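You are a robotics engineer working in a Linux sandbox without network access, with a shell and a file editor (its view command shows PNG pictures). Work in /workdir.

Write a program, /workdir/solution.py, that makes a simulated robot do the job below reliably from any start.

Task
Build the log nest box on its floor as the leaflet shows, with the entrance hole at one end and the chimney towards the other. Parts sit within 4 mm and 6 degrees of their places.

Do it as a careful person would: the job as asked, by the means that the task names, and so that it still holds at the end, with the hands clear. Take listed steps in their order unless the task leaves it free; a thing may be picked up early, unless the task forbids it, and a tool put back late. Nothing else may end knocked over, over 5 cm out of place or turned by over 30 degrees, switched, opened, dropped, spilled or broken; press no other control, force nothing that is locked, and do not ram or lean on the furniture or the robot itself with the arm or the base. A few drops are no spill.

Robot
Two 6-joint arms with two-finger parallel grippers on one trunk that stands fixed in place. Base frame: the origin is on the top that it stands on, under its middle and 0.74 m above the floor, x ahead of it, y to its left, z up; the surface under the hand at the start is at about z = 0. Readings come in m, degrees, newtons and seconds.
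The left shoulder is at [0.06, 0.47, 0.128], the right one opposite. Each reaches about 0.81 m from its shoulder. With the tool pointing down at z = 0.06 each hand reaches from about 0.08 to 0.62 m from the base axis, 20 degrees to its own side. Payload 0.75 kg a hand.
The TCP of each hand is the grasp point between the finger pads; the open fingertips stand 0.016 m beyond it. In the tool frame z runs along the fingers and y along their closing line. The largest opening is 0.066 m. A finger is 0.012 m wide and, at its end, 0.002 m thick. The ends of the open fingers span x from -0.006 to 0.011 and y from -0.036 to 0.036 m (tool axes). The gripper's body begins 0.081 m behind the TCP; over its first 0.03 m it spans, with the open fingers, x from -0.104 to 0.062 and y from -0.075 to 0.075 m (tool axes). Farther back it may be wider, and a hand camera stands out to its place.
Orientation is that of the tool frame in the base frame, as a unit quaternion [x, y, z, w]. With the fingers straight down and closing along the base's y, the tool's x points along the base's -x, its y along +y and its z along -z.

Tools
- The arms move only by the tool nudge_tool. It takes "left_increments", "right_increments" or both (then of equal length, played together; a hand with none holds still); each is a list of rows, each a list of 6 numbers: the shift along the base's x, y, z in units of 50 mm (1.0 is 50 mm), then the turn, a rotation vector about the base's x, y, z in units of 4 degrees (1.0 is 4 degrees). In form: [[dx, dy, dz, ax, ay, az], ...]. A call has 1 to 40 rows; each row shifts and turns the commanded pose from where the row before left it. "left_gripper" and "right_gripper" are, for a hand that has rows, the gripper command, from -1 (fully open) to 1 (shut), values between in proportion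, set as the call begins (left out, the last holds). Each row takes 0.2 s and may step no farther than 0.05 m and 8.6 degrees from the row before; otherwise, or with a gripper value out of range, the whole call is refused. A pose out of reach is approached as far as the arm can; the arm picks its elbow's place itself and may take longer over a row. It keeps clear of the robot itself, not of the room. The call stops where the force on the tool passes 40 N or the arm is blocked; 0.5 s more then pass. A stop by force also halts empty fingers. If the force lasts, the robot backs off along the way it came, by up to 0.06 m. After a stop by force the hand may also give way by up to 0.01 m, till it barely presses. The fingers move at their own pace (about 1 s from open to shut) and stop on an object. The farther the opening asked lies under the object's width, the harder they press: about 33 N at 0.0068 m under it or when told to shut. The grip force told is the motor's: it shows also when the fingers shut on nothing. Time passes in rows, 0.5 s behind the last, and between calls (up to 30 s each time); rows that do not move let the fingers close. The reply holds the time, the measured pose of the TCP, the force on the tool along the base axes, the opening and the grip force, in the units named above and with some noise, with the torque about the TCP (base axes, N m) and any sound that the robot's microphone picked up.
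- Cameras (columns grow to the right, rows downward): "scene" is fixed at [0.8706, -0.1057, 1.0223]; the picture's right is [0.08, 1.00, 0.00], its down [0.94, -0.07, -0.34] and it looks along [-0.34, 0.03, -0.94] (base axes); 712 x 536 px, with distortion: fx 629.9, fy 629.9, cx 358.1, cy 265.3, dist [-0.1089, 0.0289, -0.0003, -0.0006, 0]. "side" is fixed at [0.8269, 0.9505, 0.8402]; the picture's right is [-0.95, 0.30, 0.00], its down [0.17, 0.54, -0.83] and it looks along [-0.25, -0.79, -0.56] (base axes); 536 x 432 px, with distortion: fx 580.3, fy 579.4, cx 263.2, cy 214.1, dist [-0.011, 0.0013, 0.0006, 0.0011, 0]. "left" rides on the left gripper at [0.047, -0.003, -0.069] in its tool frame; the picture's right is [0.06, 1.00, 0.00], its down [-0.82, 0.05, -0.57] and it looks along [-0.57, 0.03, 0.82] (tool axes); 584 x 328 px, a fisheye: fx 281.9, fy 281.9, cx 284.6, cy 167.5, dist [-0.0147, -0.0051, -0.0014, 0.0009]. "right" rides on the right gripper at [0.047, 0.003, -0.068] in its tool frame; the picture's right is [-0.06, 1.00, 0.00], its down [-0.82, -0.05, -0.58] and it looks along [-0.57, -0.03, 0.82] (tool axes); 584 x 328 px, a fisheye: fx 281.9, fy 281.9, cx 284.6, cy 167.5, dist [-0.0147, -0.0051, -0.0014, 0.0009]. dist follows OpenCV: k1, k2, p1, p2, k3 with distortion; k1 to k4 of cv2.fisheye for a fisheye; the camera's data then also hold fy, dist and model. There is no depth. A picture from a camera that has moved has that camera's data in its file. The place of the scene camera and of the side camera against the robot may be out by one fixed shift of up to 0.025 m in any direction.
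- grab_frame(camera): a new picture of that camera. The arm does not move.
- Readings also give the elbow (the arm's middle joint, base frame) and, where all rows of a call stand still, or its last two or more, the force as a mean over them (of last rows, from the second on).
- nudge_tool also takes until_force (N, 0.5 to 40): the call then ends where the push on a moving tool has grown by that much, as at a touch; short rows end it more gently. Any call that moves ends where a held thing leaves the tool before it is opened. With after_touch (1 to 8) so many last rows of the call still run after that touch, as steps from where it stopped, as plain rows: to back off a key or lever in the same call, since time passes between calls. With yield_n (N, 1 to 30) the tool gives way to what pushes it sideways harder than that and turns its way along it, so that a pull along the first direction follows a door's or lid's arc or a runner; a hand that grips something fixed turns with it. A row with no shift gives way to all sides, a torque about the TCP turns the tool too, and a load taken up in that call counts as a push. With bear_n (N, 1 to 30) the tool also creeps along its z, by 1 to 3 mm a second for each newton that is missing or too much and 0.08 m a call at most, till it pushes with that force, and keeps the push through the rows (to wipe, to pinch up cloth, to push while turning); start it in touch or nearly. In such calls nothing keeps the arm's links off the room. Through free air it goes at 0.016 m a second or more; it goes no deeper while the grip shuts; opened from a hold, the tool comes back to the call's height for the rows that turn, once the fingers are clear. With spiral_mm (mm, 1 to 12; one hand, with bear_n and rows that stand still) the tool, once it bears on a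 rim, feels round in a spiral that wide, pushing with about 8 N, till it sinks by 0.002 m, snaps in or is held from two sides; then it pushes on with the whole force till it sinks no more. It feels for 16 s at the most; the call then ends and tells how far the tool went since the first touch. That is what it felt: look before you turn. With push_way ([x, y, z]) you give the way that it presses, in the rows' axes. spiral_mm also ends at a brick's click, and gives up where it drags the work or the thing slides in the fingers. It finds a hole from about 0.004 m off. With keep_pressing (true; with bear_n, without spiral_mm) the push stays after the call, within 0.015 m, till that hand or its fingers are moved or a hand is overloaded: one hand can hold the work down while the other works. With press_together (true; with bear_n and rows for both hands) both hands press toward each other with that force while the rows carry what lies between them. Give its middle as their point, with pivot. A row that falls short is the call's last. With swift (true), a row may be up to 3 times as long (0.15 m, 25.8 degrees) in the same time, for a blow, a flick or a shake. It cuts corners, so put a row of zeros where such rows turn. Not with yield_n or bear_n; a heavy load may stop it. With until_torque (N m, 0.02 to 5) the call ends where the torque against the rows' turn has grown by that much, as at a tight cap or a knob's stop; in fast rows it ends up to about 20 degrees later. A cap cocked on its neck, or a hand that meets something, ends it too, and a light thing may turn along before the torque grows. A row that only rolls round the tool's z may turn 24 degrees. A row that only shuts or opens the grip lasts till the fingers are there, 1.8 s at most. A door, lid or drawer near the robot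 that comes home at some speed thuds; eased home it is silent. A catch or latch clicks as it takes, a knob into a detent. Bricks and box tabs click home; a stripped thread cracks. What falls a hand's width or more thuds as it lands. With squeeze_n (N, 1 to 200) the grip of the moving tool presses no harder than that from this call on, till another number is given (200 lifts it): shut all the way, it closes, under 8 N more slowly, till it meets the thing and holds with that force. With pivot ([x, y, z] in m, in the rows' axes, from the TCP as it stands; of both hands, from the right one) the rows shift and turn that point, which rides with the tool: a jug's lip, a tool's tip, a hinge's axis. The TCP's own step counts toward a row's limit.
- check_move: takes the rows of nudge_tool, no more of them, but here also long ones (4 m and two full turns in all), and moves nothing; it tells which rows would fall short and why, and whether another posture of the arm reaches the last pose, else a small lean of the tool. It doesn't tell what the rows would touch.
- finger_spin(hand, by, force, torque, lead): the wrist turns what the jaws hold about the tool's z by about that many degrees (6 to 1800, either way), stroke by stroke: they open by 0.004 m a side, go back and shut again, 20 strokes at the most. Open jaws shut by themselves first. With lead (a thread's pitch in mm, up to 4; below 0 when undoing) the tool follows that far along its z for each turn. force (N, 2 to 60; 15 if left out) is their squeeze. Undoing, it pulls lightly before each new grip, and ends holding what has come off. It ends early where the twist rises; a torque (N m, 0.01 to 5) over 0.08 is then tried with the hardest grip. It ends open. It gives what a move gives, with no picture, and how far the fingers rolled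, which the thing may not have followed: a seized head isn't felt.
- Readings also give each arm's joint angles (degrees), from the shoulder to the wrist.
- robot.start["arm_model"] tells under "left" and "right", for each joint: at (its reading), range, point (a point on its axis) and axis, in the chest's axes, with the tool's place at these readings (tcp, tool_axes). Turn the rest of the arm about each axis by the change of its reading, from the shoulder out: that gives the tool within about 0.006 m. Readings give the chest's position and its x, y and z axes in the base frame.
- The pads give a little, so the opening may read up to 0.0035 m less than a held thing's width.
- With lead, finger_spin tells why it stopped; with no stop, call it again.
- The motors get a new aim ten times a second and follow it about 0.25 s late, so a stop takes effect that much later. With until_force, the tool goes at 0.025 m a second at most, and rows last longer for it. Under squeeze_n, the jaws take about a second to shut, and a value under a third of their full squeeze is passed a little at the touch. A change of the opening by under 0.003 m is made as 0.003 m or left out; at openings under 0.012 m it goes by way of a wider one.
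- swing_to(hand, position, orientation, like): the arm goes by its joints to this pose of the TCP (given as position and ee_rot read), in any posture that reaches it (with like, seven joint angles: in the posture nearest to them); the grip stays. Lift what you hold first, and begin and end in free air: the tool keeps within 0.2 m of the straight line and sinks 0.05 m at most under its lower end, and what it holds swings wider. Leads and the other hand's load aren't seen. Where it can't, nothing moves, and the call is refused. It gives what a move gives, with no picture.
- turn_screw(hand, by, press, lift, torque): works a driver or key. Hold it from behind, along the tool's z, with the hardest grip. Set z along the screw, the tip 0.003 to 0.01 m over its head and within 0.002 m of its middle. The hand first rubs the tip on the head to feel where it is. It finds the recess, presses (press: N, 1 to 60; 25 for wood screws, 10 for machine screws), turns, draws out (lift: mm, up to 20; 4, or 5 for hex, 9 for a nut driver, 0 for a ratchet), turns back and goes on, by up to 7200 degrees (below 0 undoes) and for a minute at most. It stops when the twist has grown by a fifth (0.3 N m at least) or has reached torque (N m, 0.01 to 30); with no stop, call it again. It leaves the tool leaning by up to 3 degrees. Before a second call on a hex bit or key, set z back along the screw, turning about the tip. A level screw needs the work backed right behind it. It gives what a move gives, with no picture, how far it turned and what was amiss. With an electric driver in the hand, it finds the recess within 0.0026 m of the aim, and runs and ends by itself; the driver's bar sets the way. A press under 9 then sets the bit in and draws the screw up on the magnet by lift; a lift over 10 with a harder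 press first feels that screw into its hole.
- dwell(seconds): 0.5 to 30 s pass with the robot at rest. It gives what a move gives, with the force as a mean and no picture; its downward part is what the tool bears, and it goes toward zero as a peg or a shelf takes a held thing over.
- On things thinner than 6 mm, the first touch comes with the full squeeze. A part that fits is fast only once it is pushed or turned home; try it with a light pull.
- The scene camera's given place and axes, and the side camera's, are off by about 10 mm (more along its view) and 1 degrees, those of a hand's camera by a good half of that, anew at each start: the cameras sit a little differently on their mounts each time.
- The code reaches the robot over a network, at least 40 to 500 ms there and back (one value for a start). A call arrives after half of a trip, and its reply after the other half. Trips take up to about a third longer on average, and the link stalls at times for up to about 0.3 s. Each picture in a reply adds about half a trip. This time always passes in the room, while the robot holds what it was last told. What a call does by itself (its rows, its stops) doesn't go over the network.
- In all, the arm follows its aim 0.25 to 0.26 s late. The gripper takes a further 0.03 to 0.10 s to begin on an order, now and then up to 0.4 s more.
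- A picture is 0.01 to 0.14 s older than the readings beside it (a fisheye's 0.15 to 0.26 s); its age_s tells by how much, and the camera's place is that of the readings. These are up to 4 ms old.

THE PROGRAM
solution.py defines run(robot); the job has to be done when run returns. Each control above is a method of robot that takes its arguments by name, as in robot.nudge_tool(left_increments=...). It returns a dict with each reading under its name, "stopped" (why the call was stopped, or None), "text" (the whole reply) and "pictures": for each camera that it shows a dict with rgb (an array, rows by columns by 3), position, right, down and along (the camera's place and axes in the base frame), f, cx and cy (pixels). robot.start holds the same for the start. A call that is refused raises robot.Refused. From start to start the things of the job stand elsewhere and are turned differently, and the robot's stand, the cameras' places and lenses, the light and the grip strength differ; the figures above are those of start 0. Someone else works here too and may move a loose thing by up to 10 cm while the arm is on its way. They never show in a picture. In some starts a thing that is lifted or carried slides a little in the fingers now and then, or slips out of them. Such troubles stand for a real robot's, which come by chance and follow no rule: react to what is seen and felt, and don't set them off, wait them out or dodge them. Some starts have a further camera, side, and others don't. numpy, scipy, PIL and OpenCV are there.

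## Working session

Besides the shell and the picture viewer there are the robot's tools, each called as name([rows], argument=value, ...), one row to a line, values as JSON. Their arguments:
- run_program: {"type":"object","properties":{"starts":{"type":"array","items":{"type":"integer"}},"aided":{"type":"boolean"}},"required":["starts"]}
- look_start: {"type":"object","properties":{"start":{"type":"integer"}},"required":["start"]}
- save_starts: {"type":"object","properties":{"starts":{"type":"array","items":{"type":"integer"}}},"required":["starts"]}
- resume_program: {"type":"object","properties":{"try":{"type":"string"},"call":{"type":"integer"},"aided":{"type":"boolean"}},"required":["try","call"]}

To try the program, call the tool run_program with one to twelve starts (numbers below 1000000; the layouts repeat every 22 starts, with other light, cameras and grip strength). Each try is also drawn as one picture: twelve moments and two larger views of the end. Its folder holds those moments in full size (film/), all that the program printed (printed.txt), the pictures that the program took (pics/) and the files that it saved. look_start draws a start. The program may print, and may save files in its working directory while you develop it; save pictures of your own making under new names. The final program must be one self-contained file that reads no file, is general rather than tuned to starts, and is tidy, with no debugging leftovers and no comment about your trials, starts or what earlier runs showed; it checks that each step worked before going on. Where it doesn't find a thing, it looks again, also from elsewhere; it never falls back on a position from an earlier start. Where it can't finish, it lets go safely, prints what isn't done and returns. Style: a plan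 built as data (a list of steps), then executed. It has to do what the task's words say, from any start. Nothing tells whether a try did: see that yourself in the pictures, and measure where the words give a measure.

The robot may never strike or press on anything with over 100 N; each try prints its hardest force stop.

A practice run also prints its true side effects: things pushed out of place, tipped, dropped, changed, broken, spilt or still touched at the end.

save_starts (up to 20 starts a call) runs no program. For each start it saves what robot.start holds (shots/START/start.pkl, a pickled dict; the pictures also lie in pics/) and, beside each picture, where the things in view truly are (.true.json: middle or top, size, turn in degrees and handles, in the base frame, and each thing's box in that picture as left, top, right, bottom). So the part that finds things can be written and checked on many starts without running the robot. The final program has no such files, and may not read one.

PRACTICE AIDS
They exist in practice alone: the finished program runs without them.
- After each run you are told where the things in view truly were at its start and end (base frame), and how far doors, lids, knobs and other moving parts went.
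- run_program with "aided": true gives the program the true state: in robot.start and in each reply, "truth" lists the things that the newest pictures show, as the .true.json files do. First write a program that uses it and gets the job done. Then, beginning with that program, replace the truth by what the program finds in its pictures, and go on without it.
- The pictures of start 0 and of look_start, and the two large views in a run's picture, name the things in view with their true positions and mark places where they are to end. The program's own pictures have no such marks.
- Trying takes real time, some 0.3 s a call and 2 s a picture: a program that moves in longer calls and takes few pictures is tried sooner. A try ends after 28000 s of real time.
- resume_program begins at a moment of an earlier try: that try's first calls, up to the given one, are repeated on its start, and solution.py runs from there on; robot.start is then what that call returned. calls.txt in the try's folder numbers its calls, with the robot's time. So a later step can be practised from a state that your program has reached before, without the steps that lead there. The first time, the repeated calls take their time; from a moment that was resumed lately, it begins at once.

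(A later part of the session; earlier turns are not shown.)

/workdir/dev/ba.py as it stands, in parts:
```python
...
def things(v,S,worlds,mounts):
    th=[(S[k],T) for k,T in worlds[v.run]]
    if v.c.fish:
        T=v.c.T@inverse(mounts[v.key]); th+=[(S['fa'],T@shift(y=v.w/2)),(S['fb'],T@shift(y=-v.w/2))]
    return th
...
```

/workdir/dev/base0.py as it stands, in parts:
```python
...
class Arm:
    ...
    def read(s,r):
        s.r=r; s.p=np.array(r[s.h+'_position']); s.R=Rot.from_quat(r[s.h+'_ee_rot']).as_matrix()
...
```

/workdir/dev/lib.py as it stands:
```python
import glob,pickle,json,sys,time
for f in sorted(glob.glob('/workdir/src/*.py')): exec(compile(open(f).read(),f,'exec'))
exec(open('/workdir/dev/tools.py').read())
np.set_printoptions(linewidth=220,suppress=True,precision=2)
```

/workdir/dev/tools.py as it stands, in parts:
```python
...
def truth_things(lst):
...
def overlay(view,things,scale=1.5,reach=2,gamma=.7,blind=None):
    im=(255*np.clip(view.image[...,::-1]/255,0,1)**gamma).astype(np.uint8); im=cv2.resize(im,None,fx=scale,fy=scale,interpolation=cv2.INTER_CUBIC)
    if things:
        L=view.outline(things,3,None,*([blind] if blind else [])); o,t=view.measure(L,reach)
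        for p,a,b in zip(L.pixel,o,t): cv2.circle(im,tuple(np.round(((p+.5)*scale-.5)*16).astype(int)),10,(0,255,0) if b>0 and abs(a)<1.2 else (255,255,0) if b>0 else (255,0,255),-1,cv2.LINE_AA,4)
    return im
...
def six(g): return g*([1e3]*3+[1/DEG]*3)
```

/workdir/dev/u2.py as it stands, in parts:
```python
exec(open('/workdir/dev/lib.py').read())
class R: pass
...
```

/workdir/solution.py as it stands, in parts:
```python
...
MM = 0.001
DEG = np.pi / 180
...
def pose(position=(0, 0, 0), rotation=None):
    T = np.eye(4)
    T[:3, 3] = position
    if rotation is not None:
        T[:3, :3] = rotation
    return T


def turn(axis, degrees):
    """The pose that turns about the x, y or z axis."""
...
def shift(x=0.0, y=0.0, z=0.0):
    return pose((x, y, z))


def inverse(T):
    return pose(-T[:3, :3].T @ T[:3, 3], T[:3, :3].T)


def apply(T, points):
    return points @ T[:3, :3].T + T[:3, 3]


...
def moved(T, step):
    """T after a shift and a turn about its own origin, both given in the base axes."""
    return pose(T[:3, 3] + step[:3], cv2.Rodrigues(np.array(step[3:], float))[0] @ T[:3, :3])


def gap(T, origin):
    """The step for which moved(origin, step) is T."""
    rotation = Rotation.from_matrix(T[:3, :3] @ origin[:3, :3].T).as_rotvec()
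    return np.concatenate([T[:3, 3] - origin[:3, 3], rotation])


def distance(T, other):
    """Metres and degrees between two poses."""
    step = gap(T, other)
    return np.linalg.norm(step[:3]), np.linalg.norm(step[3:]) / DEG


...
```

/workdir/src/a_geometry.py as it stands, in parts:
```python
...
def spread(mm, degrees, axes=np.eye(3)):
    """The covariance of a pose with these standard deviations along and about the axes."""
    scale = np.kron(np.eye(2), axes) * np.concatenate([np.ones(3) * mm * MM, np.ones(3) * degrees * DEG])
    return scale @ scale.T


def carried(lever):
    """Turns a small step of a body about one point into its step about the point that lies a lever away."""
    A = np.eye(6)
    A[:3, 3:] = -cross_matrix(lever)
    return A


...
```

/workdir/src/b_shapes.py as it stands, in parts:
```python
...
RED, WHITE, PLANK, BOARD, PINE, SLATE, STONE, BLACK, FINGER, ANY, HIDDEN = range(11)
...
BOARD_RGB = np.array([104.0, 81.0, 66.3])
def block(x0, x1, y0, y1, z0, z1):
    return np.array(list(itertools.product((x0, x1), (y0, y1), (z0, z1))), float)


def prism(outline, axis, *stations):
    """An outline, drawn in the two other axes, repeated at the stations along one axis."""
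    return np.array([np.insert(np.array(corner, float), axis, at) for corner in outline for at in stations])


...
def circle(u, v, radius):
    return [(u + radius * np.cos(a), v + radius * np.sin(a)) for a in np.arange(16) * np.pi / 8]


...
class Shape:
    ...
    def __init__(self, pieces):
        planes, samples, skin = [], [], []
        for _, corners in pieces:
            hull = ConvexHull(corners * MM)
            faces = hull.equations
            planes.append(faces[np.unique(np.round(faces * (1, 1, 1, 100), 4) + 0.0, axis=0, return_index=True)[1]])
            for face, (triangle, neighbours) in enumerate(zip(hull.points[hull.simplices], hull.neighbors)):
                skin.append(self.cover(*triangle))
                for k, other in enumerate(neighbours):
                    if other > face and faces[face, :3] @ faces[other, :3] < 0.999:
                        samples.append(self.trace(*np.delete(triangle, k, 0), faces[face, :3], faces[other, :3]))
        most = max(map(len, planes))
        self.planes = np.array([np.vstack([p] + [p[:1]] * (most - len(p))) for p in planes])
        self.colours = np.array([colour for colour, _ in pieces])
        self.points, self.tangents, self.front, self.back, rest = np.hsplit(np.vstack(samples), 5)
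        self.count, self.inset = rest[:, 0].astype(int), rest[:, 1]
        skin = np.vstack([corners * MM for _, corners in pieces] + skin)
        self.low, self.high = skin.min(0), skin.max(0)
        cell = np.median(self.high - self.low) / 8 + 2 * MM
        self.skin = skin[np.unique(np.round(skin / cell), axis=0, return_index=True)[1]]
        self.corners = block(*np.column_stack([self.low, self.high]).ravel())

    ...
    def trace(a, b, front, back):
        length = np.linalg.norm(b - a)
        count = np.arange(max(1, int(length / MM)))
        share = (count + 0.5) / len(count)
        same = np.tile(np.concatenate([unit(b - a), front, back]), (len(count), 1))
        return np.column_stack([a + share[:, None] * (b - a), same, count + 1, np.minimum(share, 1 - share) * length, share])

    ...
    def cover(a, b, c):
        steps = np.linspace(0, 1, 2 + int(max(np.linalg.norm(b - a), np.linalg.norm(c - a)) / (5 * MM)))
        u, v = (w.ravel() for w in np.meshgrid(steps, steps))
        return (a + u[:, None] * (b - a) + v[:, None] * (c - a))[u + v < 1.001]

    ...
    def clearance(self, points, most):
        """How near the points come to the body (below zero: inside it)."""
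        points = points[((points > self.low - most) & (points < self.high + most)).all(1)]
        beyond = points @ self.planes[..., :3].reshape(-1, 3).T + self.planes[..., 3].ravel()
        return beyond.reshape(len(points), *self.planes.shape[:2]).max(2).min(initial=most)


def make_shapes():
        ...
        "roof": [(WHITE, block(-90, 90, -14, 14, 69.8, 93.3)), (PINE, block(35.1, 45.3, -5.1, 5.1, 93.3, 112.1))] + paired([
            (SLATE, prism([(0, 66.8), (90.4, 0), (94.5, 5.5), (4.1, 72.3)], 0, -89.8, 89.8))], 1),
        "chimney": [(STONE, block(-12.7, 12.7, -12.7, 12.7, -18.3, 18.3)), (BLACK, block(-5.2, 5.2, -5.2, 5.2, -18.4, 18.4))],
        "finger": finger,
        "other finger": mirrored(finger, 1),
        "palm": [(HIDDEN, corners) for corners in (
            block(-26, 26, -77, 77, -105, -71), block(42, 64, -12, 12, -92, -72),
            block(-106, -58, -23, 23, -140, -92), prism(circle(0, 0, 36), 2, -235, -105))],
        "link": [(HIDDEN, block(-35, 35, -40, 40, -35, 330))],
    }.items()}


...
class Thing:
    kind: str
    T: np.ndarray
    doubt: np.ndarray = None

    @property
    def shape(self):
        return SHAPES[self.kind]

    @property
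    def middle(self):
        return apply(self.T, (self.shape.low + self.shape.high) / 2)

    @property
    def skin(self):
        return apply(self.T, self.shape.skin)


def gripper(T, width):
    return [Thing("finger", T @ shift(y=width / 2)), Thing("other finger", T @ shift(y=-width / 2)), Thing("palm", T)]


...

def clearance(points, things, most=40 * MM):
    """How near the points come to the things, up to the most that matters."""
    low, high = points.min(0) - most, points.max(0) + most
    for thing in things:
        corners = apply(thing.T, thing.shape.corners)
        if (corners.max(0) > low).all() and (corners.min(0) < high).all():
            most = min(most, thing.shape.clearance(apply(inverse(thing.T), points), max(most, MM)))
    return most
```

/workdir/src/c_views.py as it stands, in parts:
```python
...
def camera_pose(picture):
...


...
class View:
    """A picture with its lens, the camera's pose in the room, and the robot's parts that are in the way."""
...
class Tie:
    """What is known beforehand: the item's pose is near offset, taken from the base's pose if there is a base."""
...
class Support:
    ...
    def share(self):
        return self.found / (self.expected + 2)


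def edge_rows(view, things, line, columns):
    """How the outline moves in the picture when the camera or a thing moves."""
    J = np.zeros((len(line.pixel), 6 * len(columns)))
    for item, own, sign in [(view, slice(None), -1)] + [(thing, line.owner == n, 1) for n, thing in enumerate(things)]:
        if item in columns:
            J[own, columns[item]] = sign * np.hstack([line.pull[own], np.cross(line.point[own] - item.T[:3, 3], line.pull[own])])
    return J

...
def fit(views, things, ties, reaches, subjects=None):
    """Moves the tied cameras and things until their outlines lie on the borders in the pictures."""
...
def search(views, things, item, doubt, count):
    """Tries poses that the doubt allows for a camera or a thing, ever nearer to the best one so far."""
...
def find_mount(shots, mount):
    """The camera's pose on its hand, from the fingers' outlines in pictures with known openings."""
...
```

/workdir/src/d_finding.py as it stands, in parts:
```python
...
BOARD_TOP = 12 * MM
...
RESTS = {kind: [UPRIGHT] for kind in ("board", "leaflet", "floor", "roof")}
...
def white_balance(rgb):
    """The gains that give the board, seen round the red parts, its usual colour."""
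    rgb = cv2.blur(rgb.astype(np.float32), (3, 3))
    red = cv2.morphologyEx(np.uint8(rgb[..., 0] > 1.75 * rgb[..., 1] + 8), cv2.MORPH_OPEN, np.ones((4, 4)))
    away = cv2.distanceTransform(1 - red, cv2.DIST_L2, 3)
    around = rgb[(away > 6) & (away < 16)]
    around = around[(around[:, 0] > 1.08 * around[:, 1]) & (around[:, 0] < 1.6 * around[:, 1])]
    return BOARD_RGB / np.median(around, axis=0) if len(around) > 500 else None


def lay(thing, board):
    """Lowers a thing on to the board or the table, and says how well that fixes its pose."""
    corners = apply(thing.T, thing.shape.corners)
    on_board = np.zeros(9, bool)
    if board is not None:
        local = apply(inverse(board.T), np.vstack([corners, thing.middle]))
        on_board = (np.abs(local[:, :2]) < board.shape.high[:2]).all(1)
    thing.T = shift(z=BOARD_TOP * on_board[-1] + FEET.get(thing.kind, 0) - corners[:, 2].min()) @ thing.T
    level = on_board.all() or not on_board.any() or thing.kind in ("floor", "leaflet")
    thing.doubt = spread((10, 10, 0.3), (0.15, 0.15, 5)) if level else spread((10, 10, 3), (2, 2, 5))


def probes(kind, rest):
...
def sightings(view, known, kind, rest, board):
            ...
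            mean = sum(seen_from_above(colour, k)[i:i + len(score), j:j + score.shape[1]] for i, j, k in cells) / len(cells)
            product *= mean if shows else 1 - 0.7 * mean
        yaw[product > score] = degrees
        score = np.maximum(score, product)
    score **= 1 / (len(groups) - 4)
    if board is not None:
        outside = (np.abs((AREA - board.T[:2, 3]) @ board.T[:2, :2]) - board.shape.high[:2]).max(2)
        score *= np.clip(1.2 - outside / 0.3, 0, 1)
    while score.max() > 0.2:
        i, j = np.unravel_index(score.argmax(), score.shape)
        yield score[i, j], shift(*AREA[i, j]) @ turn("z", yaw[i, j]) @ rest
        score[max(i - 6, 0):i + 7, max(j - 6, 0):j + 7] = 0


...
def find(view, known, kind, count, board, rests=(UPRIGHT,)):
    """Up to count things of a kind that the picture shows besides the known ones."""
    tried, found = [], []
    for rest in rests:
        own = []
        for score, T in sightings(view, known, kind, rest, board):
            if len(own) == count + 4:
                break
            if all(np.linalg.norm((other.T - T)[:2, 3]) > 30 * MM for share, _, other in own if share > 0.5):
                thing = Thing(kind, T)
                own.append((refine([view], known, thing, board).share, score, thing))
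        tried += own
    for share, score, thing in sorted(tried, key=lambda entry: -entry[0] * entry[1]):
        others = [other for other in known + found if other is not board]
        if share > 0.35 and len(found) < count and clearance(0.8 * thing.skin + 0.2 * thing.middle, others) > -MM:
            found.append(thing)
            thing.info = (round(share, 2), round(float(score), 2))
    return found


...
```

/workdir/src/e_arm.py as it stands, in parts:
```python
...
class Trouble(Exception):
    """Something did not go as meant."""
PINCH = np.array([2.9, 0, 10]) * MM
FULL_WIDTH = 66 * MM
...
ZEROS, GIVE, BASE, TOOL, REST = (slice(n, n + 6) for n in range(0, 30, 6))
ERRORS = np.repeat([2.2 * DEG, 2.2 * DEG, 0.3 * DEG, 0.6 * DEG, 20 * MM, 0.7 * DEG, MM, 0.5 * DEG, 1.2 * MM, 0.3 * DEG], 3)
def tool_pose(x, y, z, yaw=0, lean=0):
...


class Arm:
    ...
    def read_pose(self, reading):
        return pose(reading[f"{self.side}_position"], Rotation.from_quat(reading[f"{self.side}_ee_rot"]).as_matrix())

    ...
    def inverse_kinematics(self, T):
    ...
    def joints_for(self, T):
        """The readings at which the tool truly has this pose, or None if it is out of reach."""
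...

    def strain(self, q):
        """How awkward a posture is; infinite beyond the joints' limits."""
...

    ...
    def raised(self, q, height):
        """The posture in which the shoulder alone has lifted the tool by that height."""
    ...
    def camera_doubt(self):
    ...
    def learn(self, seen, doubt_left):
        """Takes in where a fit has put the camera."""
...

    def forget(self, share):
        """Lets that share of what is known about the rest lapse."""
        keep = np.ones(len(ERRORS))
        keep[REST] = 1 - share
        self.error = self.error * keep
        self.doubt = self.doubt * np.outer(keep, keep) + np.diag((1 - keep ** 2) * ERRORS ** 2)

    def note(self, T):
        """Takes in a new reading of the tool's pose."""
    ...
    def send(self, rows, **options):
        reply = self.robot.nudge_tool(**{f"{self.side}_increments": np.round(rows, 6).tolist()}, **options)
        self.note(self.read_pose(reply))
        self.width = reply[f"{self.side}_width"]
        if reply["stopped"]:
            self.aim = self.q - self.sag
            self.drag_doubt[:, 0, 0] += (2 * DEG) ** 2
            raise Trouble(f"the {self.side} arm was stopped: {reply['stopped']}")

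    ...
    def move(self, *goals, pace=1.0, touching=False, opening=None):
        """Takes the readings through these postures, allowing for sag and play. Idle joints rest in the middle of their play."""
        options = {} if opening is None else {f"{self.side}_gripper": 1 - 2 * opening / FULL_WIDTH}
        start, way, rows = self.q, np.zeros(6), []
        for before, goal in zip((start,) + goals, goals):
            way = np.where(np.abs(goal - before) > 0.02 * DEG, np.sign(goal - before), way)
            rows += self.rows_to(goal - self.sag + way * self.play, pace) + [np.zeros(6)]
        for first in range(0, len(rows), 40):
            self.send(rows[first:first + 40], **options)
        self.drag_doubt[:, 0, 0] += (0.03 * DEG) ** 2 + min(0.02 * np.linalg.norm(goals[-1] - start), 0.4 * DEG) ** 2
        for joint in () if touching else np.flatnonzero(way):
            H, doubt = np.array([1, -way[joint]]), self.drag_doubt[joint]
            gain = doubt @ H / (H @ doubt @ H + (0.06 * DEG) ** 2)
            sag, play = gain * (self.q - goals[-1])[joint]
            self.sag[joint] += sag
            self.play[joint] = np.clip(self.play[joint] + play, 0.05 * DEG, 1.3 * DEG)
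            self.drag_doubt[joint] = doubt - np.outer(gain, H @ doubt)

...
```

```bash
cd /workdir; python3 - <<'E'
s=open('src/b_shapes.py').read()
a=s.index('def clearance(points, things')
s=s[:a]+'''def clearance(these, those, most=40 * MM):
    """How near these things come to those, up to the most that matters. Below zero they overlap."""
    boxes = [[apply(thing.T, thing.shape.corners) for thing in group] for group in (these, those)]
    for (a, box), (b, other) in itertools.product(zip(these, boxes[0]), zip(those, boxes[1])):
        if most > 0 and (box.max(0) + most > other.min(0)).all() and (other.max(0) + most > box.min(0)).all():
            T = inverse(b.T) @ a.T
            most = b.shape.clearance(apply(T, a.shape.skin), most)
            most = a.shape.clearance(apply(inverse(T), b.shape.skin), most)
    return most
'''
s=s.replace('''        beyond = points @ self.planes[..., :3].reshape(-1, 3).T + self.planes[..., 3].ravel()
        return beyond.reshape(len(points), *self.planes.shape[:2]).max(2).min(initial=most)
''','''        beyond = points @ self.bounds[..., :3].reshape(-1, 3).T + self.bounds[..., 3].ravel()
        return beyond.reshape(len(points), *self.bounds.shape[:2]).max(2).min(initial=most)
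''')
s=s.replace('''        self.colours = np.array(''','''        axes = np.vstack([np.eye(3), -np.eye(3)])
        self.bounds = np.hstack([self.planes, [np.column_stack([axes, -(corners * MM @ axes.T).max(0)]) for _, corners in pieces]])
        self.colours = np.array(''')
s=s.replace('''        "link": [''','''        "table": [(ANY, block(-200, 900, -1000, 1000, -50, 0))],
        "base": [(HIDDEN, prism(circle(0, 0, 105), 2, -128, -100)), (HIDDEN, prism(circle(0, 0, 75), 2, -100, 30))],
        "link": [''')
s=s.replace('''        steps = np.linspace(0, 1, 2 + int(max(np.linalg.norm(b - a), np.linalg.norm(c - a)) / (5 * MM)))''','''        steps = np.linspace(0, 1, min(40, 2 + int(max(np.linalg.norm(b - a), np.linalg.norm(c - a)) / (4 * MM))))''')
s=s.replace('''
    @property
    def skin(self):
        return apply(self.T, self.shape.skin)
''','')
open('src/b_shapes.py','w').write(s)
s=open('src/d_finding.py').read()
s=s.replace('''        others = [other for other in known + found if other is not board]
        if share > 0.35 and len(found) < count and clearance(0.8 * thing.skin + 0.2 * thing.middle, others) > -MM:
''','''        core = apply(thing.T, 0.7 * thing.shape.skin) + 0.3 * thing.middle - 0.3 * thing.T[:3, 3]
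        overlaps = any(other.shape.clearance(apply(inverse(other.T), core), MM) < -MM for other in known + found if other is not board)
        if share > 0.35 and len(found) < count and not overlaps:
''')
s=s.replace("while score.max() > 0.2:","while score.max() > 0.15:")
s=s.replace("            thing.info = (round(share, 2), round(float(score), 2))\n","")
open('src/d_finding.py','w').write(s)
E
cat > src/f_bench.py <<'E'


# ---------------------------------------------------------------- the bench: what lies where, and free ways through it

STOCK = {"board": 1, "floor": 1, "roof": 1, "log": 12, "leaflet": 1, "plain gable": 2, "ridge pole": 1, "chimney": 1}
TABLE = Thing("table", np.eye(4))
SURE = spread((1, 1, 0.3), (0.15, 0.15, 0.5))
JUST_LET_GO = spread(2, 2)


class Bench:
    def __init__(self, robot):
        self.robot = robot
        self.arms = [Arm(robot, "left"), Arm(robot, "right")]
        self.things, self.built, self.missing = [], [], dict(STOCK)
        self.balance, self.fixed, self.album = {}, {}, []

    def other(self, arm):
        return self.arms[arm is self.arms[0]]

    def the(self, kind):
        return next((thing for thing in self.things if thing.kind == kind), None)

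    def holder(self, thing):
        return next((arm for arm in self.arms if arm.load is thing), None)

    def lying(self, *but):
        return [thing for thing in self.things if thing not in but and not self.holder(thing)]

    def nearest_first(self, point):
        return sorted(self.arms, key=lambda arm: np.linalg.norm(arm.shoulder - point))

    # -- pictures

    def grab(self, camera):
        return self.robot.grab_frame(camera=camera)["pictures"][camera]

    def fixed_view(self, camera):
        picture = self.grab(camera)
        if self.balance.get(camera) is None:
            self.balance[camera] = white_balance(picture["rgb"])
        view = View(picture, self.balance[camera])
        view.screens = [part for arm in self.arms for part in arm.body() + [Thing("base", pose(arm.shoulder))]]
        if camera in self.fixed:
            view.T = self.fixed[camera]
        elif self.things:
            tie = Tie(view, view.T, spread(25, 1.2))
            search([view], self.things, view, tie.doubt, 20000)
            fit([view], self.things, [tie], (6, 4, 3, 2, 2))
            self.fixed[camera] = view.T
        return view

    def hand_view(self, arm, picture):
        arm.note(camera_pose(picture) @ inverse(arm.read_mount))
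        view = View(picture, self.balance[arm.side])
        view.T = arm.tool() @ arm.mount
        view.riding, view.screens = gripper(inverse(arm.mount), arm.width)[:2], self.other(arm).body()
        return view

    def look(self, *arms):
        """Takes a picture with each of these hands and fits all poses to them. Tells how well each thing is borne out."""
        return self.adjust({arm: self.hand_view(arm, self.grab(arm.side)) for arm in arms})

    def tie(self, thing, views, slack):
        arm, floor = self.holder(thing), self.the("floor")
        if arm in views:
            tool = arm.tool()
            A = carried(thing.T[:3, 3] - apply(tool, PINCH))
            doubt = A @ spread((2, 0.4, 2), (2, 3, 0.8), tool[:3, :3]) @ A.T
            return Tie(thing, inverse(arm.mount) @ arm.grip, doubt * slack ** 2, views[arm])
        if thing in self.built and thing is not floor:
            return Tie(thing, inverse(floor.T) @ thing.T, thing.doubt * slack ** 2, floor)
        return Tie(thing, thing.T, (spread(3, 2) if arm else thing.doubt) + (slack > 1) * spread((8, 8, 0), (0, 0, 5)))

    def adjust(self, views):
        pictures, before = list(views.values()), {thing: thing.T for thing in self.things}
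        ties = {thing: self.tie(thing, views, 1) for thing in self.things}
        slack = {thing: self.tie(thing, views, 3) for thing in self.things}
        for upset in False, True:
            for thing, T in before.items():
                thing.T = T
            for arm, view in views.items():
                view.T = arm.tool() @ arm.mount
                ties[view] = Tie(view, view.T, arm.camera_doubt())
                if upset or np.trace(ties[view].doubt[3:, 3:]) > (1.5 * DEG) ** 2:
                    search([view], self.lying(), view, ties[view].doubt, 20000)
                    if arm.load:
                        arm.load.T = view.T @ ties[arm.load].offset
            support = fit(pictures, self.things, list(ties.values()), (9, 5, 3, 2, 2))
            if all(support[view].expected < 60 or support[view].share > 0.4 for view in pictures) or upset:
                break
            for arm in views:
                arm.forget(0, 4)
        doubtful = [thing for thing in self.things if support[thing].poor]
        if doubtful:
            for thing in doubtful:
                ties[thing] = slack[thing]
                search(pictures, self.things, thing, ties[thing].doubt, 4000)
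            support = fit(pictures, self.things, list(ties.values()), (6, 4, 2, 2))
        self.take_in(views, support, before)
        return support

    def take_in(self, views, support, before):
        """Keeps what a fit has borne out, and undoes the rest."""
        floor = self.the("floor")
        shifted = floor.T @ inverse(before[floor]) if floor and support[floor].good else np.eye(4)
        for arm, view in views.items():
            if not support[view].poor:
                arm.learn(view.T, support[view].doubt)
            if arm.load and support[arm.load].good:
                arm.grip = arm.mount @ inverse(view.T) @ arm.load.T
        for thing in self.things:
            arm = self.holder(thing)
            if arm:
                thing.T = arm.tool() @ arm.grip
            elif not support[thing].good:
                thing.T = shifted @ before[thing] if thing in self.built else before[thing]
            elif thing in self.built and thing is not floor:
                thing.doubt = spread((0.7, 0.7, 0.5), 0.5)
            else:
                self.settle(thing, support[thing].doubt)
        self.album = self.album[-15:] + list(views.values())

    def settle(self, thing, doubt):
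        """Takes a thing that lies level to rest exactly so."""
        resting = Thing(thing.kind, levelled(thing.T))
        level = lay(resting, self.the("board"))
        metres, degrees = distance(resting.T, thing.T)
        if level and metres < 2 * MM and degrees < 2.5:
            thing.T, thing.doubt = resting.T, SURE + doubt * np.outer(*[(1, 1, 0, 0, 0, 1)] * 2)
        else:
            thing.doubt = spread(1, 0.7) + doubt

    # -- finding what is missing

    def lose(self, thing):
        self.things.remove(thing)
        self.missing[thing.kind] = self.missing.get(thing.kind, 0) + 1

    def seek(self, view, kinds=None):
        for kind in kinds or self.missing:
            if self.missing[kind]:
                found = find(view, self.things, kind, self.missing[kind], self.the("board"), RESTS[kind][:1 + ("gable" in kind)])
                self.things += found
                self.missing[kind] -= len(found)

    def glance(self, camera="scene"):
        """Checks with a fixed camera that the loose things still lie where they did, and looks for those that don't."""
        view = self.fixed_view(camera)
        before = {thing: thing.T for thing in self.things}
        support = fit([view], self.things, [Tie(view, view.T, spread(3, 0.2))] + [Tie(t, t.T, spread(1.5, 1)) for t in before], (3, 2))
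        self.fixed[camera] = view.T
        for thing, T in before.items():
            thing.T = T
            if support[thing].poor and thing in self.lying(*self.built) and thing.kind not in ("board", "leaflet"):
                self.lose(thing)
        self.seek(view)

    def first_sight(self):
        """Finds the things with the scene camera, whose height and tilt are fitted to their known sizes."""
        view = self.fixed_view("scene")
        self.seek(view, ("board", "floor", "roof", "log"))
        if self.things:
            fit([view], self.things, [Tie(view, view.T, spread(20, 1.2))] + [Tie(t, t.T, t.doubt) for t in self.things], (6, 4, 3, 2, 2))
        self.fixed["scene"] = view.T
        self.seek(view)
        for thing in self.things:
            thing.doubt = np.minimum(thing.doubt, spread(3, 2))

    def calibrate(self, arm):
        """Looks over the arm's side of the board from several postures, to learn where its camera and tool truly are."""
        board, floor = self.the("board"), self.the("floor")
        end = min((apply(board.T, np.array([0, y, BOARD_TOP])) for y in (-0.33, 0.33)), key=lambda p: np.linalg.norm(p - arm.shoulder))
        shots, postures = [], []
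        for share, opening in (0.35, 66), (0, 40), (0.4, 24), (0.8, 66), (1, 44):
            free = self.viewpoints(arm, floor.middle + share * (end - floor.middle), (0.3, 0.38), (45, 60, 75), 80 * MM)
            if postures:
                free = sorted(free, key=lambda q: arm.strain(q) - min(np.minimum(np.abs(q - old), 0.8).sum() for old in postures))
            else:
                free = sorted(free, key=lambda q: arm.strain(q) + 3 * (arm.tool(q) @ arm.mount)[2, 2])
            for q in free[:1]:
                self.travel(arm, q, opening * MM)
                shots.append((self.grab(arm.side), arm.width))
                postures.append(q)
        balances = [white_balance(picture["rgb"]) for picture, _ in shots]
        self.balance[arm.side] = np.median(balances, axis=0)
        arm.mount = find_mount([(View(picture, self.balance[arm.side]), width) for picture, width in shots], arm.read_mount)
        for picture, arm.width in shots:
            self.adjust({arm: self.hand_view(arm, picture)})

    # -- free postures and ways

    def room(self, arm, q, opening=None, most=40 * MM):
        """How near the arm and its load come to anything else in that posture. The other arm counts as a little nearer."""
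        other = self.other(arm)
        body = arm.body(q, opening) + ([Thing(arm.load.kind, arm.tool(q) @ arm.grip)] if arm.load else [])
        most = clearance(body, self.lying() + [TABLE], most)
        return min(most, clearance(body, other.body() + [other.load] * bool(other.load), most + 10 * MM) - 10 * MM)

    def viewpoints(self, arm, point, distances, elevations, room):
        """Free postures in which the hand's camera sees a point beside the fingertips."""
        away = point - arm.shoulder
        for azimuth, elevation, far, flip in itertools.product((-70, -35, 0, 35, 70), elevations, distances, (0, 180)):
            sight = tool_pose(*point, np.arctan2(away[1], away[0]) / DEG + azimuth, 90 - elevation) @ shift(z=-far) @ turn("z", flip)
            q = arm.joints_for(sight @ turn("y", 18) @ pose(-arm.mount[:3, 3]))
            if arm.strain(q) < 1.5 and self.room(arm, q, FULL_WIDTH, room) > room - MM:
                yield q

    def way(self, arm, goal, opening):
        """Postures that lead to the goal: up by the shoulder, across, and down by the shoulder."""
        opening = max(opening or 0, arm.width)

        def clear(a, b, room):
            count = 2 + int(np.abs(b - a) @ (0.6, 0.6, 0.4, 0.2, 0.2, 0.12) / (20 * MM))
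            return all(self.room(arm, a + share * (b - a), opening, room + MM) >= room for share in np.linspace(0, 1, count))

        ends = [(q, arm.tool(q)[2, 3], min(self.room(arm, q, opening), 12 * MM) - 6 * MM) for q in (arm.q, goal)]
        for level in 0, 0.08, 0.11, 0.14, 0.18, 0.22, 0.27, 0.33, 0.40, 0.47:
            tops = [arm.raised(q, level - z) if level > z else q for q, z, _ in ends]
            if clear(*tops, 20 * MM) and all(room <= 0 or clear(q, top, room) for (q, _, room), top in zip(ends, tops)):
                return [q for q, last in zip(tops + [goal], [arm.q] + tops) if q is not last]
        return None

    def travel(self, arm, goal, opening=None, make_room=True):
        other = self.other(arm)
        make_room = make_room and not other.load
        way = None if make_room and self.apart(arm, goal) < 35 * MM else self.way(arm, goal, opening)
        if way is None and make_room:
            self.park(other, False)
            way = self.way(arm, goal, opening)
        if way is None:
            raise Trouble(f"the {arm.side} arm finds no free way")
        arm.move(*way, opening=opening)

    def apart(self, arm, q):
        """How near the arm comes to the other one in that posture, or a little below it."""
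        return min(clearance(arm.body(arm.raised(q, rise)), self.other(arm).body()) for rise in (0, -50 * MM))

    @staticmethod
    def parked(arm):
        outward = np.sign(arm.shoulder[1]) * 40
        return arm.inverse_kinematics(shift(*arm.shoulder[:2]) @ turn("z", outward) @ tool_pose(0.31, 0, 0.28, lean=10))

    def park(self, arm, make_room=True):
        if np.abs(arm.q - self.parked(arm)).max() > 3 * DEG:
            self.travel(arm, self.parked(arm), make_room=make_room)

    def survey(self):
        for arm in self.arms:
            arm.move(arm.raised(arm.q, 80 * MM), self.parked(arm), opening=FULL_WIDTH)
        self.first_sight()
        for arm in self.arms:
            self.calibrate(arm)
            self.park(arm)
E
python3 - <<'E'
s=open('/workdir/src/e_arm.py').read()
s=s.replace('''    def forget(self, share):
        """Lets that share of what is known about the rest lapse."""
''','''    def forget(self, share, upset=0):
        """Lets that share of what is known about the rest lapse, and allows for an upset of so many times its size."""
''')
s=s.replace('''np.diag((1 - keep ** 2) * ERRORS ** 2)
''','''np.diag((1 - keep ** 2) * ERRORS ** 2)
        self.doubt[REST, REST] += np.diag((upset * ERRORS[REST]) ** 2)
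''')
open('/workdir/src/e_arm.py','w').write(s)
s=open('/workdir/src/c_views.py').read()
s=s.replace('''        return self.found / (self.expected + 2)
''','''        return self.found / (self.expected + 2)

    @property
    def good(self):
        return self.found >= 8 and self.share > 0.4

    @property
    def poor(self):
        return self.expected >= 15 and self.share < 0.33
''')
open('/workdir/src/c_views.py','w').write(s)
s=open('/workdir/src/d_finding.py').read()
s=s.replace('''    return BOARD_RGB / np.median(around, axis=0) if len(around) > 500 else None
''','''    return BOARD_RGB / np.median(around, axis=0) if len(around) > 200 else np.ones(3)


def levelled(T):
    """The pose after the least turn that sets one of its axes upright."""
    axis = T[:3, np.abs(T[2, :3]).argmax()]
    return moved(T, [0, 0, 0, *np.cross(axis, (0, 0, np.sign(axis[2])))])
''')
s=s.replace('''    """Lowers a thing on to the board or the table, and says how well that fixes its pose."""''','''    """Lowers a thing on to the board or the table. Tells whether it is sure to lie level there."""''')
s=s.replace('''(2, 2, 5))
''','''(2, 2, 5))
    return level
''')
open('/workdir/src/d_finding.py','w').write(s)
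s=open('/workdir/src/f_bench.py').read()
s=s.replace("if self.balance.get(camera) is None:","if camera not in self.balance:")
open('/workdir/src/f_bench.py','w').write(s)
E
cat > dev/debug.py <<'E'


# ================================================================ development only
import pickle, time, traceback, os
np.set_printoptions(linewidth=220, suppress=True, precision=1)
TRUTH = {}
class Spy:
    def __init__(s, robot):
        s.robot, s.start, s.Refused, s.n, s.tape, s.t = robot, robot.start, robot.Refused, 0, [], 0
        s.truth = robot.start.get('truth')
    def __getattr__(s, name):
        def call(**k):
            r = getattr(s.robot, name)(**k); s.n += 1; s.t = r.get('time', s.t)
            if r.get('truth'): s.truth = r['truth']
            q = {a: b for a, b in r.items() if a != 'text'}
            if q.get('pictures'): q['pictures'] = {c: {**p, 'rgb': None} for c, p in q['pictures'].items()}
            s.tape.append((name, k, q))
            if r.get('stopped'): log('STOPPED', r['stopped'], r['text'][:300])
            return r
        return call
SPY = None
def log(*a):
    with open('log.txt', 'a') as f: print('[%d %.0fs]' % (SPY.n, SPY.t), *a, file=f)
_adjust = Bench.adjust
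def adjust(self, views):
    pred = {a: v.T for a, v in views.items()}; grips = {a: a.grip for a in views if a.load}; old = {t: t.T for t in self.things}
    t = time.process_time(); sup = _adjust(self, views)
    s = ''
    for a, v in views.items():
        s += ' %s %d/%d d%s' % (a.side[0], sup[v].found, sup[v].expected, six(gap(v.T @ inverse(a.mount), pred[a] @ inverse(a.mount))))
        if a in grips: s += ' load %d/%d g%s' % (sup[a.load].found, sup[a.load].expected, six(gap(a.grip, grips[a])))
    for th in self.things:
        if sup[th].poor: s += ' POOR %s %d/%d' % (th.kind, sup[th].found, sup[th].expected)
        elif not self.holder(th) and distance(th.T, old[th])[0] > .003: s += ' MOVED %s %s' % (th.kind, six(gap(th.T, old[th])))
    log('look', s, '%.1fs' % (time.process_time() - t))
    os.makedirs('ov', exist_ok=True); k = len(os.listdir('ov'))
    cv2.imwrite('ov/%04d_%02d.jpg' % (SPY.n, k % 100), np.hstack([overlay(v, self.things, 1.)[::-1, ::-1] for v in views.values()]))
    return sup
Bench.adjust = adjust
_move = Arm.move
def move(self, *goals, **k):
    q0 = self.q; _move(self, *goals, **k)
    log('  move', self.side[0], len(goals), np.array2string((goals[-1] - q0) / DEG, precision=1), 'err', np.array2string((self.q - goals[-1]) / DEG, precision=2))
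Arm.move = move
def traced(cls, name):
    f = getattr(cls, name, None)
    if f is None: return
    def g(self, *a, **k):
        log('>', name, *[getattr(x, 'side', None) or getattr(x, 'kind', None) or (x if isinstance(x, str) else '') for x in a]); return f(self, *a, **k)
    setattr(cls, name, g)
for n in 'lose glance calibrate park'.split(): traced(Bench, n)
def report(bench):
    if not SPY.truth: return
    tr = truth_things(SPY.truth); f = bench.the('floor'); tf = [t for t in tr if t.kind == 'floor']
    if not tf: return
    F = min((tf[0].T, tf[0].T @ turn('z', 180)), key=lambda T: distance(T, f.T)[1])
    for t in tr:
        c = [x for x in bench.things if x.kind[-3:] == t.kind[-3:]]
        if not c: continue
        rel = inverse(F) @ t.T; x = min(c, key=lambda x: np.linalg.norm((inverse(f.T) @ x.T - rel)[:3, 3])); e = inverse(f.T) @ x.T
        log('   truth', t.kind, rel[:3, 3] * 1e3, t.raw['tilt'], 'est err', six(min((gap(e @ turn('z', a), rel) for a in (0, 180)), key=lambda g: abs(g[5]))))
_run = run
def run(robot):
    global SPY
    SPY = Spy(robot)
    try: _run(SPY)
    except Exception: print(traceback.format_exc()[-900:]); log(traceback.format_exc())
    pickle.dump((robot.start, SPY.tape), open('tape.pkl', 'wb'))
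E
cat > dev/mk.sh <<'E'
#!/bin/bash
# mk.sh [final | extra.py]
cd /workdir
if [ "$1" = final ]; then cat src/*.py > solution.py; else cat src/*.py > solution.py; echo >> solution.py; cat dev/tools.py $1 dev/debug.py >> solution.py; fi
python3 -m py_compile solution.py && wc -l solution.py
E
chmod +x dev/mk.sh
cat > dev/x1.py <<'E'
def run(robot):
    b=Bench(robot); b.survey(); log(b.missing); report(b)
    for a in b.arms: log(a.side, 'mount', six(gap(a.mount,a.read_mount)), 'zeros', a.error[:6]/DEG, 'base', six(a.error[BASE]), 'sag', a.sag/DEG, 'play', a.play/DEG*10)
    b.glance(); log(b.missing)
E
dev/mk.sh dev/x1.py
cat > dev/fake.py <<'E'
# kinematic stand-in for planner tests: no pictures
exec(open('/workdir/dev/lib.py').read())
class Fake:
    class Refused(Exception): pass
    def __init__(s,n):
        s.start=pickle.load(open(f'/workdir/shots/{n}/start.pkl','rb')); s.r=dict(s.start); s.n=0; s.t=0
        s.T={h:pose(s.r[h+'_position'],Rotation.from_quat(s.r[h+'_ee_rot']).as_matrix()) for h in('left','right')}
    def nudge_tool(s,**k):
        s.n+=1
        for h in s.T:
            for row in k.get(h+'_increments',[]):
                row=np.array(row); assert np.linalg.norm(row[:3])<=1 and np.linalg.norm(row[3:])*4<=8.6; s.T[h]=moved(s.T[h],row*np.repeat([.05,4*DEG],3)); s.t+=.2
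            s.r[h+'_position']=s.T[h][:3,3]; s.r[h+'_ee_rot']=Rotation.from_matrix(s.T[h][:3,:3]).as_quat()
            if h+'_gripper' in k: s.r[h+'_width']=.033*(1-k[h+'_gripper'])
        s.t+=.5
        return s.r
    def grab_frame(s,camera): return s.start
E
cat > dev/u5.py <<'E'
exec(open('/workdir/dev/fake.py').read())
r=Fake(0); b=Bench(r)
for a in b.arms: a.sag*=0; a.play*=0; a.drag_doubt*=0
b.first_sight(); print(b.missing)
Bench.adjust=lambda *a:None
tr=Bench.travel
def travel(s,arm,q,*a,**k):
    t=time.time(); tr(s,arm,q,*a,**k); print(arm.side,q/DEG,arm.tool()[:3,3],r.t,'%.2f'%(time.time()-t))
Bench.travel=travel
for arm in b.arms: arm.move(arm.raised(arm.q, 80 * MM), b.parked(arm), opening=FULL_WIDTH)
for arm in b.arms:
    t=time.time(); b.calibrate(arm); b.park(arm); print(time.time()-t)
E
python3 dev/u5.py
```

```text
1243 solution.py
{'board': 0, 'floor': 0, 'roof': 0, 'log': 0, 'leaflet': 0, 'plain gable': 0, 'ridge pole': 0, 'chimney': 0}
left [ -32.36   20.69   72.78  -27.11   66.44 -123.37] [0.42 0.14 0.23] 13.899999999999986 0.13
left [-55.56   7.74  81.82  -0.21  63.44   0.47] [0.3  0.11 0.26] 18.99999999999997 0.09
left [ -2.22  55.19  33.87 -61.21 111.53 -79.56] [0.53 0.29 0.22] 24.299999999999955 0.18
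left [ 26.36   0.   116.05 -63.87  81.85 -64.85] [0.37 0.42 0.21] 26.799999999999947 0.13
left [-47.19  25.52  49.78  12.41 104.85 -89.13] [0.38 0.19 0.28] 31.099999999999934 0.15
left [40.   -4.03 85.66 -0.   88.37  0.  ] [0.3  0.67 0.28] 34.999999999999964 0.15
1.4933586120605469
right [16.05 29.45 60.22 32.96 92.02 87.49] [ 0.46 -0.24  0.23] 38.50000000000001 0.10
right [49.56 -7.32 96.67  0.27 63.65 -0.59] [ 0.29 -0.2   0.26] 43.000000000000064 0.11
right [-21.9   -0.36 115.42  63.65  82.49  65.65] [ 0.36 -0.4   0.22] 48.500000000000135 0.12
right [  7.91   6.24  87.28   9.12  78.59 -49.58] [ 0.41 -0.39  0.22] 54.000000000000206 0.09
right [-35.42  35.55  81.33  53.08  99.47  53.16] [ 0.45 -0.55  0.15] 59.300000000000274 0.10
right [-40.    -4.03  85.67   0.    88.36  -0.  ] [ 0.3  -0.67  0.28] 63.00000000000032 0.09
1.41518235206604
```

run_program(starts=[0,8,20], aided=true)

```text
start 0: the program ran to its end; ended at 82 s after 26 calls; force stops 0; side effects: none; picture: runs/008_start0/film.png
truly, at the start (base frame, m): nest box floor middle [0.44, -0.07, 0.027], turned 90.0 degrees; notched log middle [0.572, -0.215, 0.024], turned 180.0 degrees; notched log middle [0.572, -0.268, 0.024], turned 180.0 degrees; notched log middle [0.572, -0.321, 0.024], turned 180.0 degrees; notched log middle [0.572, -0.374, 0.024], turned 180.0 degrees; notched log middle [0.527, -0.429, 0.024], turned -177.0 degrees; notched log middle [0.572, -0.48, 0.024], turned 180.0 degrees; notched log middle [0.455, -0.295, 0.024], turned 90.0 degrees; notched log middle [0.403, -0.295, 0.024], turned 90.0 degrees; notched log middle [0.64, -0.07, 0.024], turned 90.0 degrees; notched log middle [0.585, -0.07, 0.024], turned 90.0 degrees; notched log middle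 [0.64, 0.13, 0.024], turned 90.0 degrees; notched log middle [0.43, 0.067, 0.024], turned 180.0 degrees; entrance gable middle [0.585, 0.13, 0.05], turned 90.0 degrees; plain gable middle [0.343, -0.354, 0.05], turned 84.0 degrees; ridge pole middle [0.43, 0.122, 0.02], turned 90.0 degrees
truly, at the end (base frame, m): nest box floor middle [0.44, -0.07, 0.027], turned 90.0 degrees; notched log middle [0.572, -0.215, 0.024], turned 180.0 degrees; notched log middle [0.572, -0.268, 0.024], turned 180.0 degrees; notched log middle [0.572, -0.321, 0.024], turned 180.0 degrees; notched log middle [0.572, -0.374, 0.024], turned 180.0 degrees; notched log middle [0.527, -0.429, 0.024], turned -177.0 degrees; notched log middle [0.572, -0.48, 0.024], turned 180.0 degrees; notched log middle [0.455, -0.295, 0.024], turned 90.0 degrees; notched log middle [0.403, -0.295, 0.024], turned 90.0 degrees; notched log middle [0.64, -0.07, 0.024], turned 90.0 degrees; notched log middle [0.585, -0.07, 0.024], turned 90.0 degrees; notched log middle [0.64, 0.13, 0.024], turned 90.0 degrees; notched log middle [0.43, 0.067, 0.024], turned 180.0 degrees; entrance gable middle [0.585, 0.13, 0.05], turned 90.0 degrees; plain gable middle [0.343, -0.354, 0.05], turned 84.0 degrees; ridge pole middle [0.43, 0.122, 0.02], turned 90.0 degrees

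start 8: the program ran to its end; ended at 47 s after 14 calls; force stops 0; side effects: none; picture: runs/008_start8/film.png
truly, at the start (base frame, m): nest box floor middle [0.44, -0.07, 0.027], turned 90.0 degrees; notched log middle [0.572, -0.215, 0.024], turned 180.0 degrees; notched log middle [0.572, -0.268, 0.024], turned 180.0 degrees; notched log middle [0.572, -0.321, 0.024], turned 180.0 degrees; notched log middle [0.572, -0.374, 0.024], turned 180.0 degrees; notched log middle [0.558, -0.411, 0.024], turned -1.0 degrees; notched log middle [0.607, -0.455, 0.024], turned 178.0 degrees; notched log middle [0.462, -0.276, 0.024], turned 90.0 degrees; notched log middle [0.403, -0.295, 0.024], turned 90.0 degrees; notched log middle [0.64, -0.07, 0.024], turned 90.0 degrees; notched log middle [0.585, -0.07, 0.024], turned 90.0 degrees; notched log middle [0.64, 0.13, 0.024], turned 90.0 degrees; notched log middle [0.43, 0.067, 0.024], turned 180.0 degrees; entrance gable middle [0.585, 0.13, 0.05], turned 90.0 degrees; plain gable middle [0.35, -0.295, 0.05], turned 90.0 degrees; ridge pole middle [0.43, 0.122, 0.02], turned 90.0 degrees
truly, at the end (base frame, m): nest box floor middle [0.44, -0.07, 0.027], turned 90.0 degrees; notched log middle [0.572, -0.215, 0.024], turned 180.0 degrees; notched log middle [0.572, -0.268, 0.024], turned 180.0 degrees; notched log middle [0.572, -0.321, 0.024], turned 180.0 degrees; notched log middle [0.572, -0.374, 0.024], turned 180.0 degrees; notched log middle [0.558, -0.411, 0.024], turned -1.0 degrees; notched log middle [0.607, -0.455, 0.024], turned 178.0 degrees; notched log middle [0.462, -0.276, 0.024], turned 90.0 degrees; notched log middle [0.403, -0.295, 0.024], turned 90.0 degrees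; notched log middle [0.64, -0.07, 0.024], turned 90.0 degrees; notched log middle [0.585, -0.07, 0.024], turned 90.0 degrees; notched log middle [0.64, 0.13, 0.024], turned 90.0 degrees; notched log middle [0.43, 0.067, 0.024], turned 180.0 degrees; entrance gable middle [0.585, 0.13, 0.05], turned 90.0 degrees; plain gable middle [0.35, -0.295, 0.05], turned 90.0 degrees; ridge pole middle [0.43, 0.122, 0.02], turned 90.0 degrees
  return _methods._mean(a, axis=axis, dtype=dtype,
  ret = ret.dtype.type(ret / rcount)
f.calibrate(arm)
    ~~~~~~~~~~~~~~^^^^^
  File "solution.py", line 1224, in g
    log('>', name, *[getattr(x, 'side', None) or getattr(x, 'kind', None) or (x if isinstance(x, str) else '') for x in a]); return f(self, *a, **k)
                                                                                                                                    ~^^^^^^^^^^^^^^^
  File "solution.py", line 1081, in calibrate
    arm.mount = find_mount([(View(picture, self.balance[arm.side]), width) for picture, width in shots], arm.read_mount)
                ~~~~~~~~~~^^^^^^^^^^^^^^^^^^^^^^^^^^^^^^^^^^^^^^^^^^^^^^^^^^^^^^^^^^^^^^^^^^^^^^^^^^^^^^^^^^^^^^^^^^^^^^
  File "solution.py", line 538, in find_mount
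    offset, trust = map(np.concatenate, zip(*(view.measure(line, reach) for view, line in zip(views, lines))))
    ^^^^^^^^^^^^^
ValueError: not enough values to unpack (expected 2, got 0)

start 20: the program ran to its end; ended at 85 s after 26 calls; force stops 0; side effects: none; picture: runs/008_start20/film.png
truly, at the start (base frame, m): nest box floor middle [0.44, -0.07, 0.027], turned 90.0 degrees; notched log middle [0.572, -0.215, 0.024], turned -180.0 degrees; notched log middle [0.572, -0.268, 0.024], turned -180.0 degrees; notched log middle [0.572, -0.321, 0.024], turned -180.0 degrees; notched log middle [0.572, -0.374, 0.024], turned -180.0 degrees; notched log middle [0.589, -0.418, 0.024], turned 7.0 degrees; notched log middle [0.572, -0.48, 0.024], turned -180.0 degrees; notched log middle [0.455, -0.295, 0.024], turned 90.0 degrees; notched log middle [0.403, -0.295, 0.024], turned 90.0 degrees; notched log middle [0.64, -0.07, 0.024], turned 90.0 degrees; notched log middle [0.595, -0.098, 0.024], turned -87.0 degrees; notched log middle [0.64, 0.13, 0.024], turned 90.0 degrees; notched log middle [0.43, 0.067, 0.024], turned -180.0 degrees; entrance gable middle [0.555, 0.131, 0.05], turned -93.0 degrees; plain gable middle [0.259, -0.362, 0.011], turned -109.0 degrees; ridge pole middle [0.43, 0.122, 0.02], turned 90.0 degrees
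truly, at the end (base frame, m): nest box floor middle [0.44, -0.07, 0.027], turned 90.0 degrees; notched log middle [0.572, -0.215, 0.024], turned -180.0 degrees; notched log middle [0.572, -0.268, 0.024], turned -180.0 degrees; notched log middle [0.572, -0.321, 0.024], turned -180.0 degrees; notched log middle [0.572, -0.374, 0.024], turned -180.0 degrees; notched log middle [0.589, -0.418, 0.024], turned 7.0 degrees; notched log middle [0.572, -0.48, 0.024], turned -180.0 degrees; notched log middle [0.455, -0.295, 0.024], turned 90.0 degrees; notched log middle [0.403, -0.295, 0.024], turned 90.0 degrees; notched log middle [0.64, -0.07, 0.024], turned 90.0 degrees; notched log middle [0.595, -0.098, 0.024], turned -87.0 degrees; notched log middle [0.64, 0.13, 0.024], turned 90.0 degrees; notched log middle [0.43, 0.067, 0.024], turned -180.0 degrees; entrance gable middle [0.555, 0.131, 0.05], turned -93.0 degrees; plain gable middle [0.259, -0.362, 0.011], turned -109.0 degrees; ridge pole middle [0.43, 0.122, 0.02], turned 90.0 degrees
```

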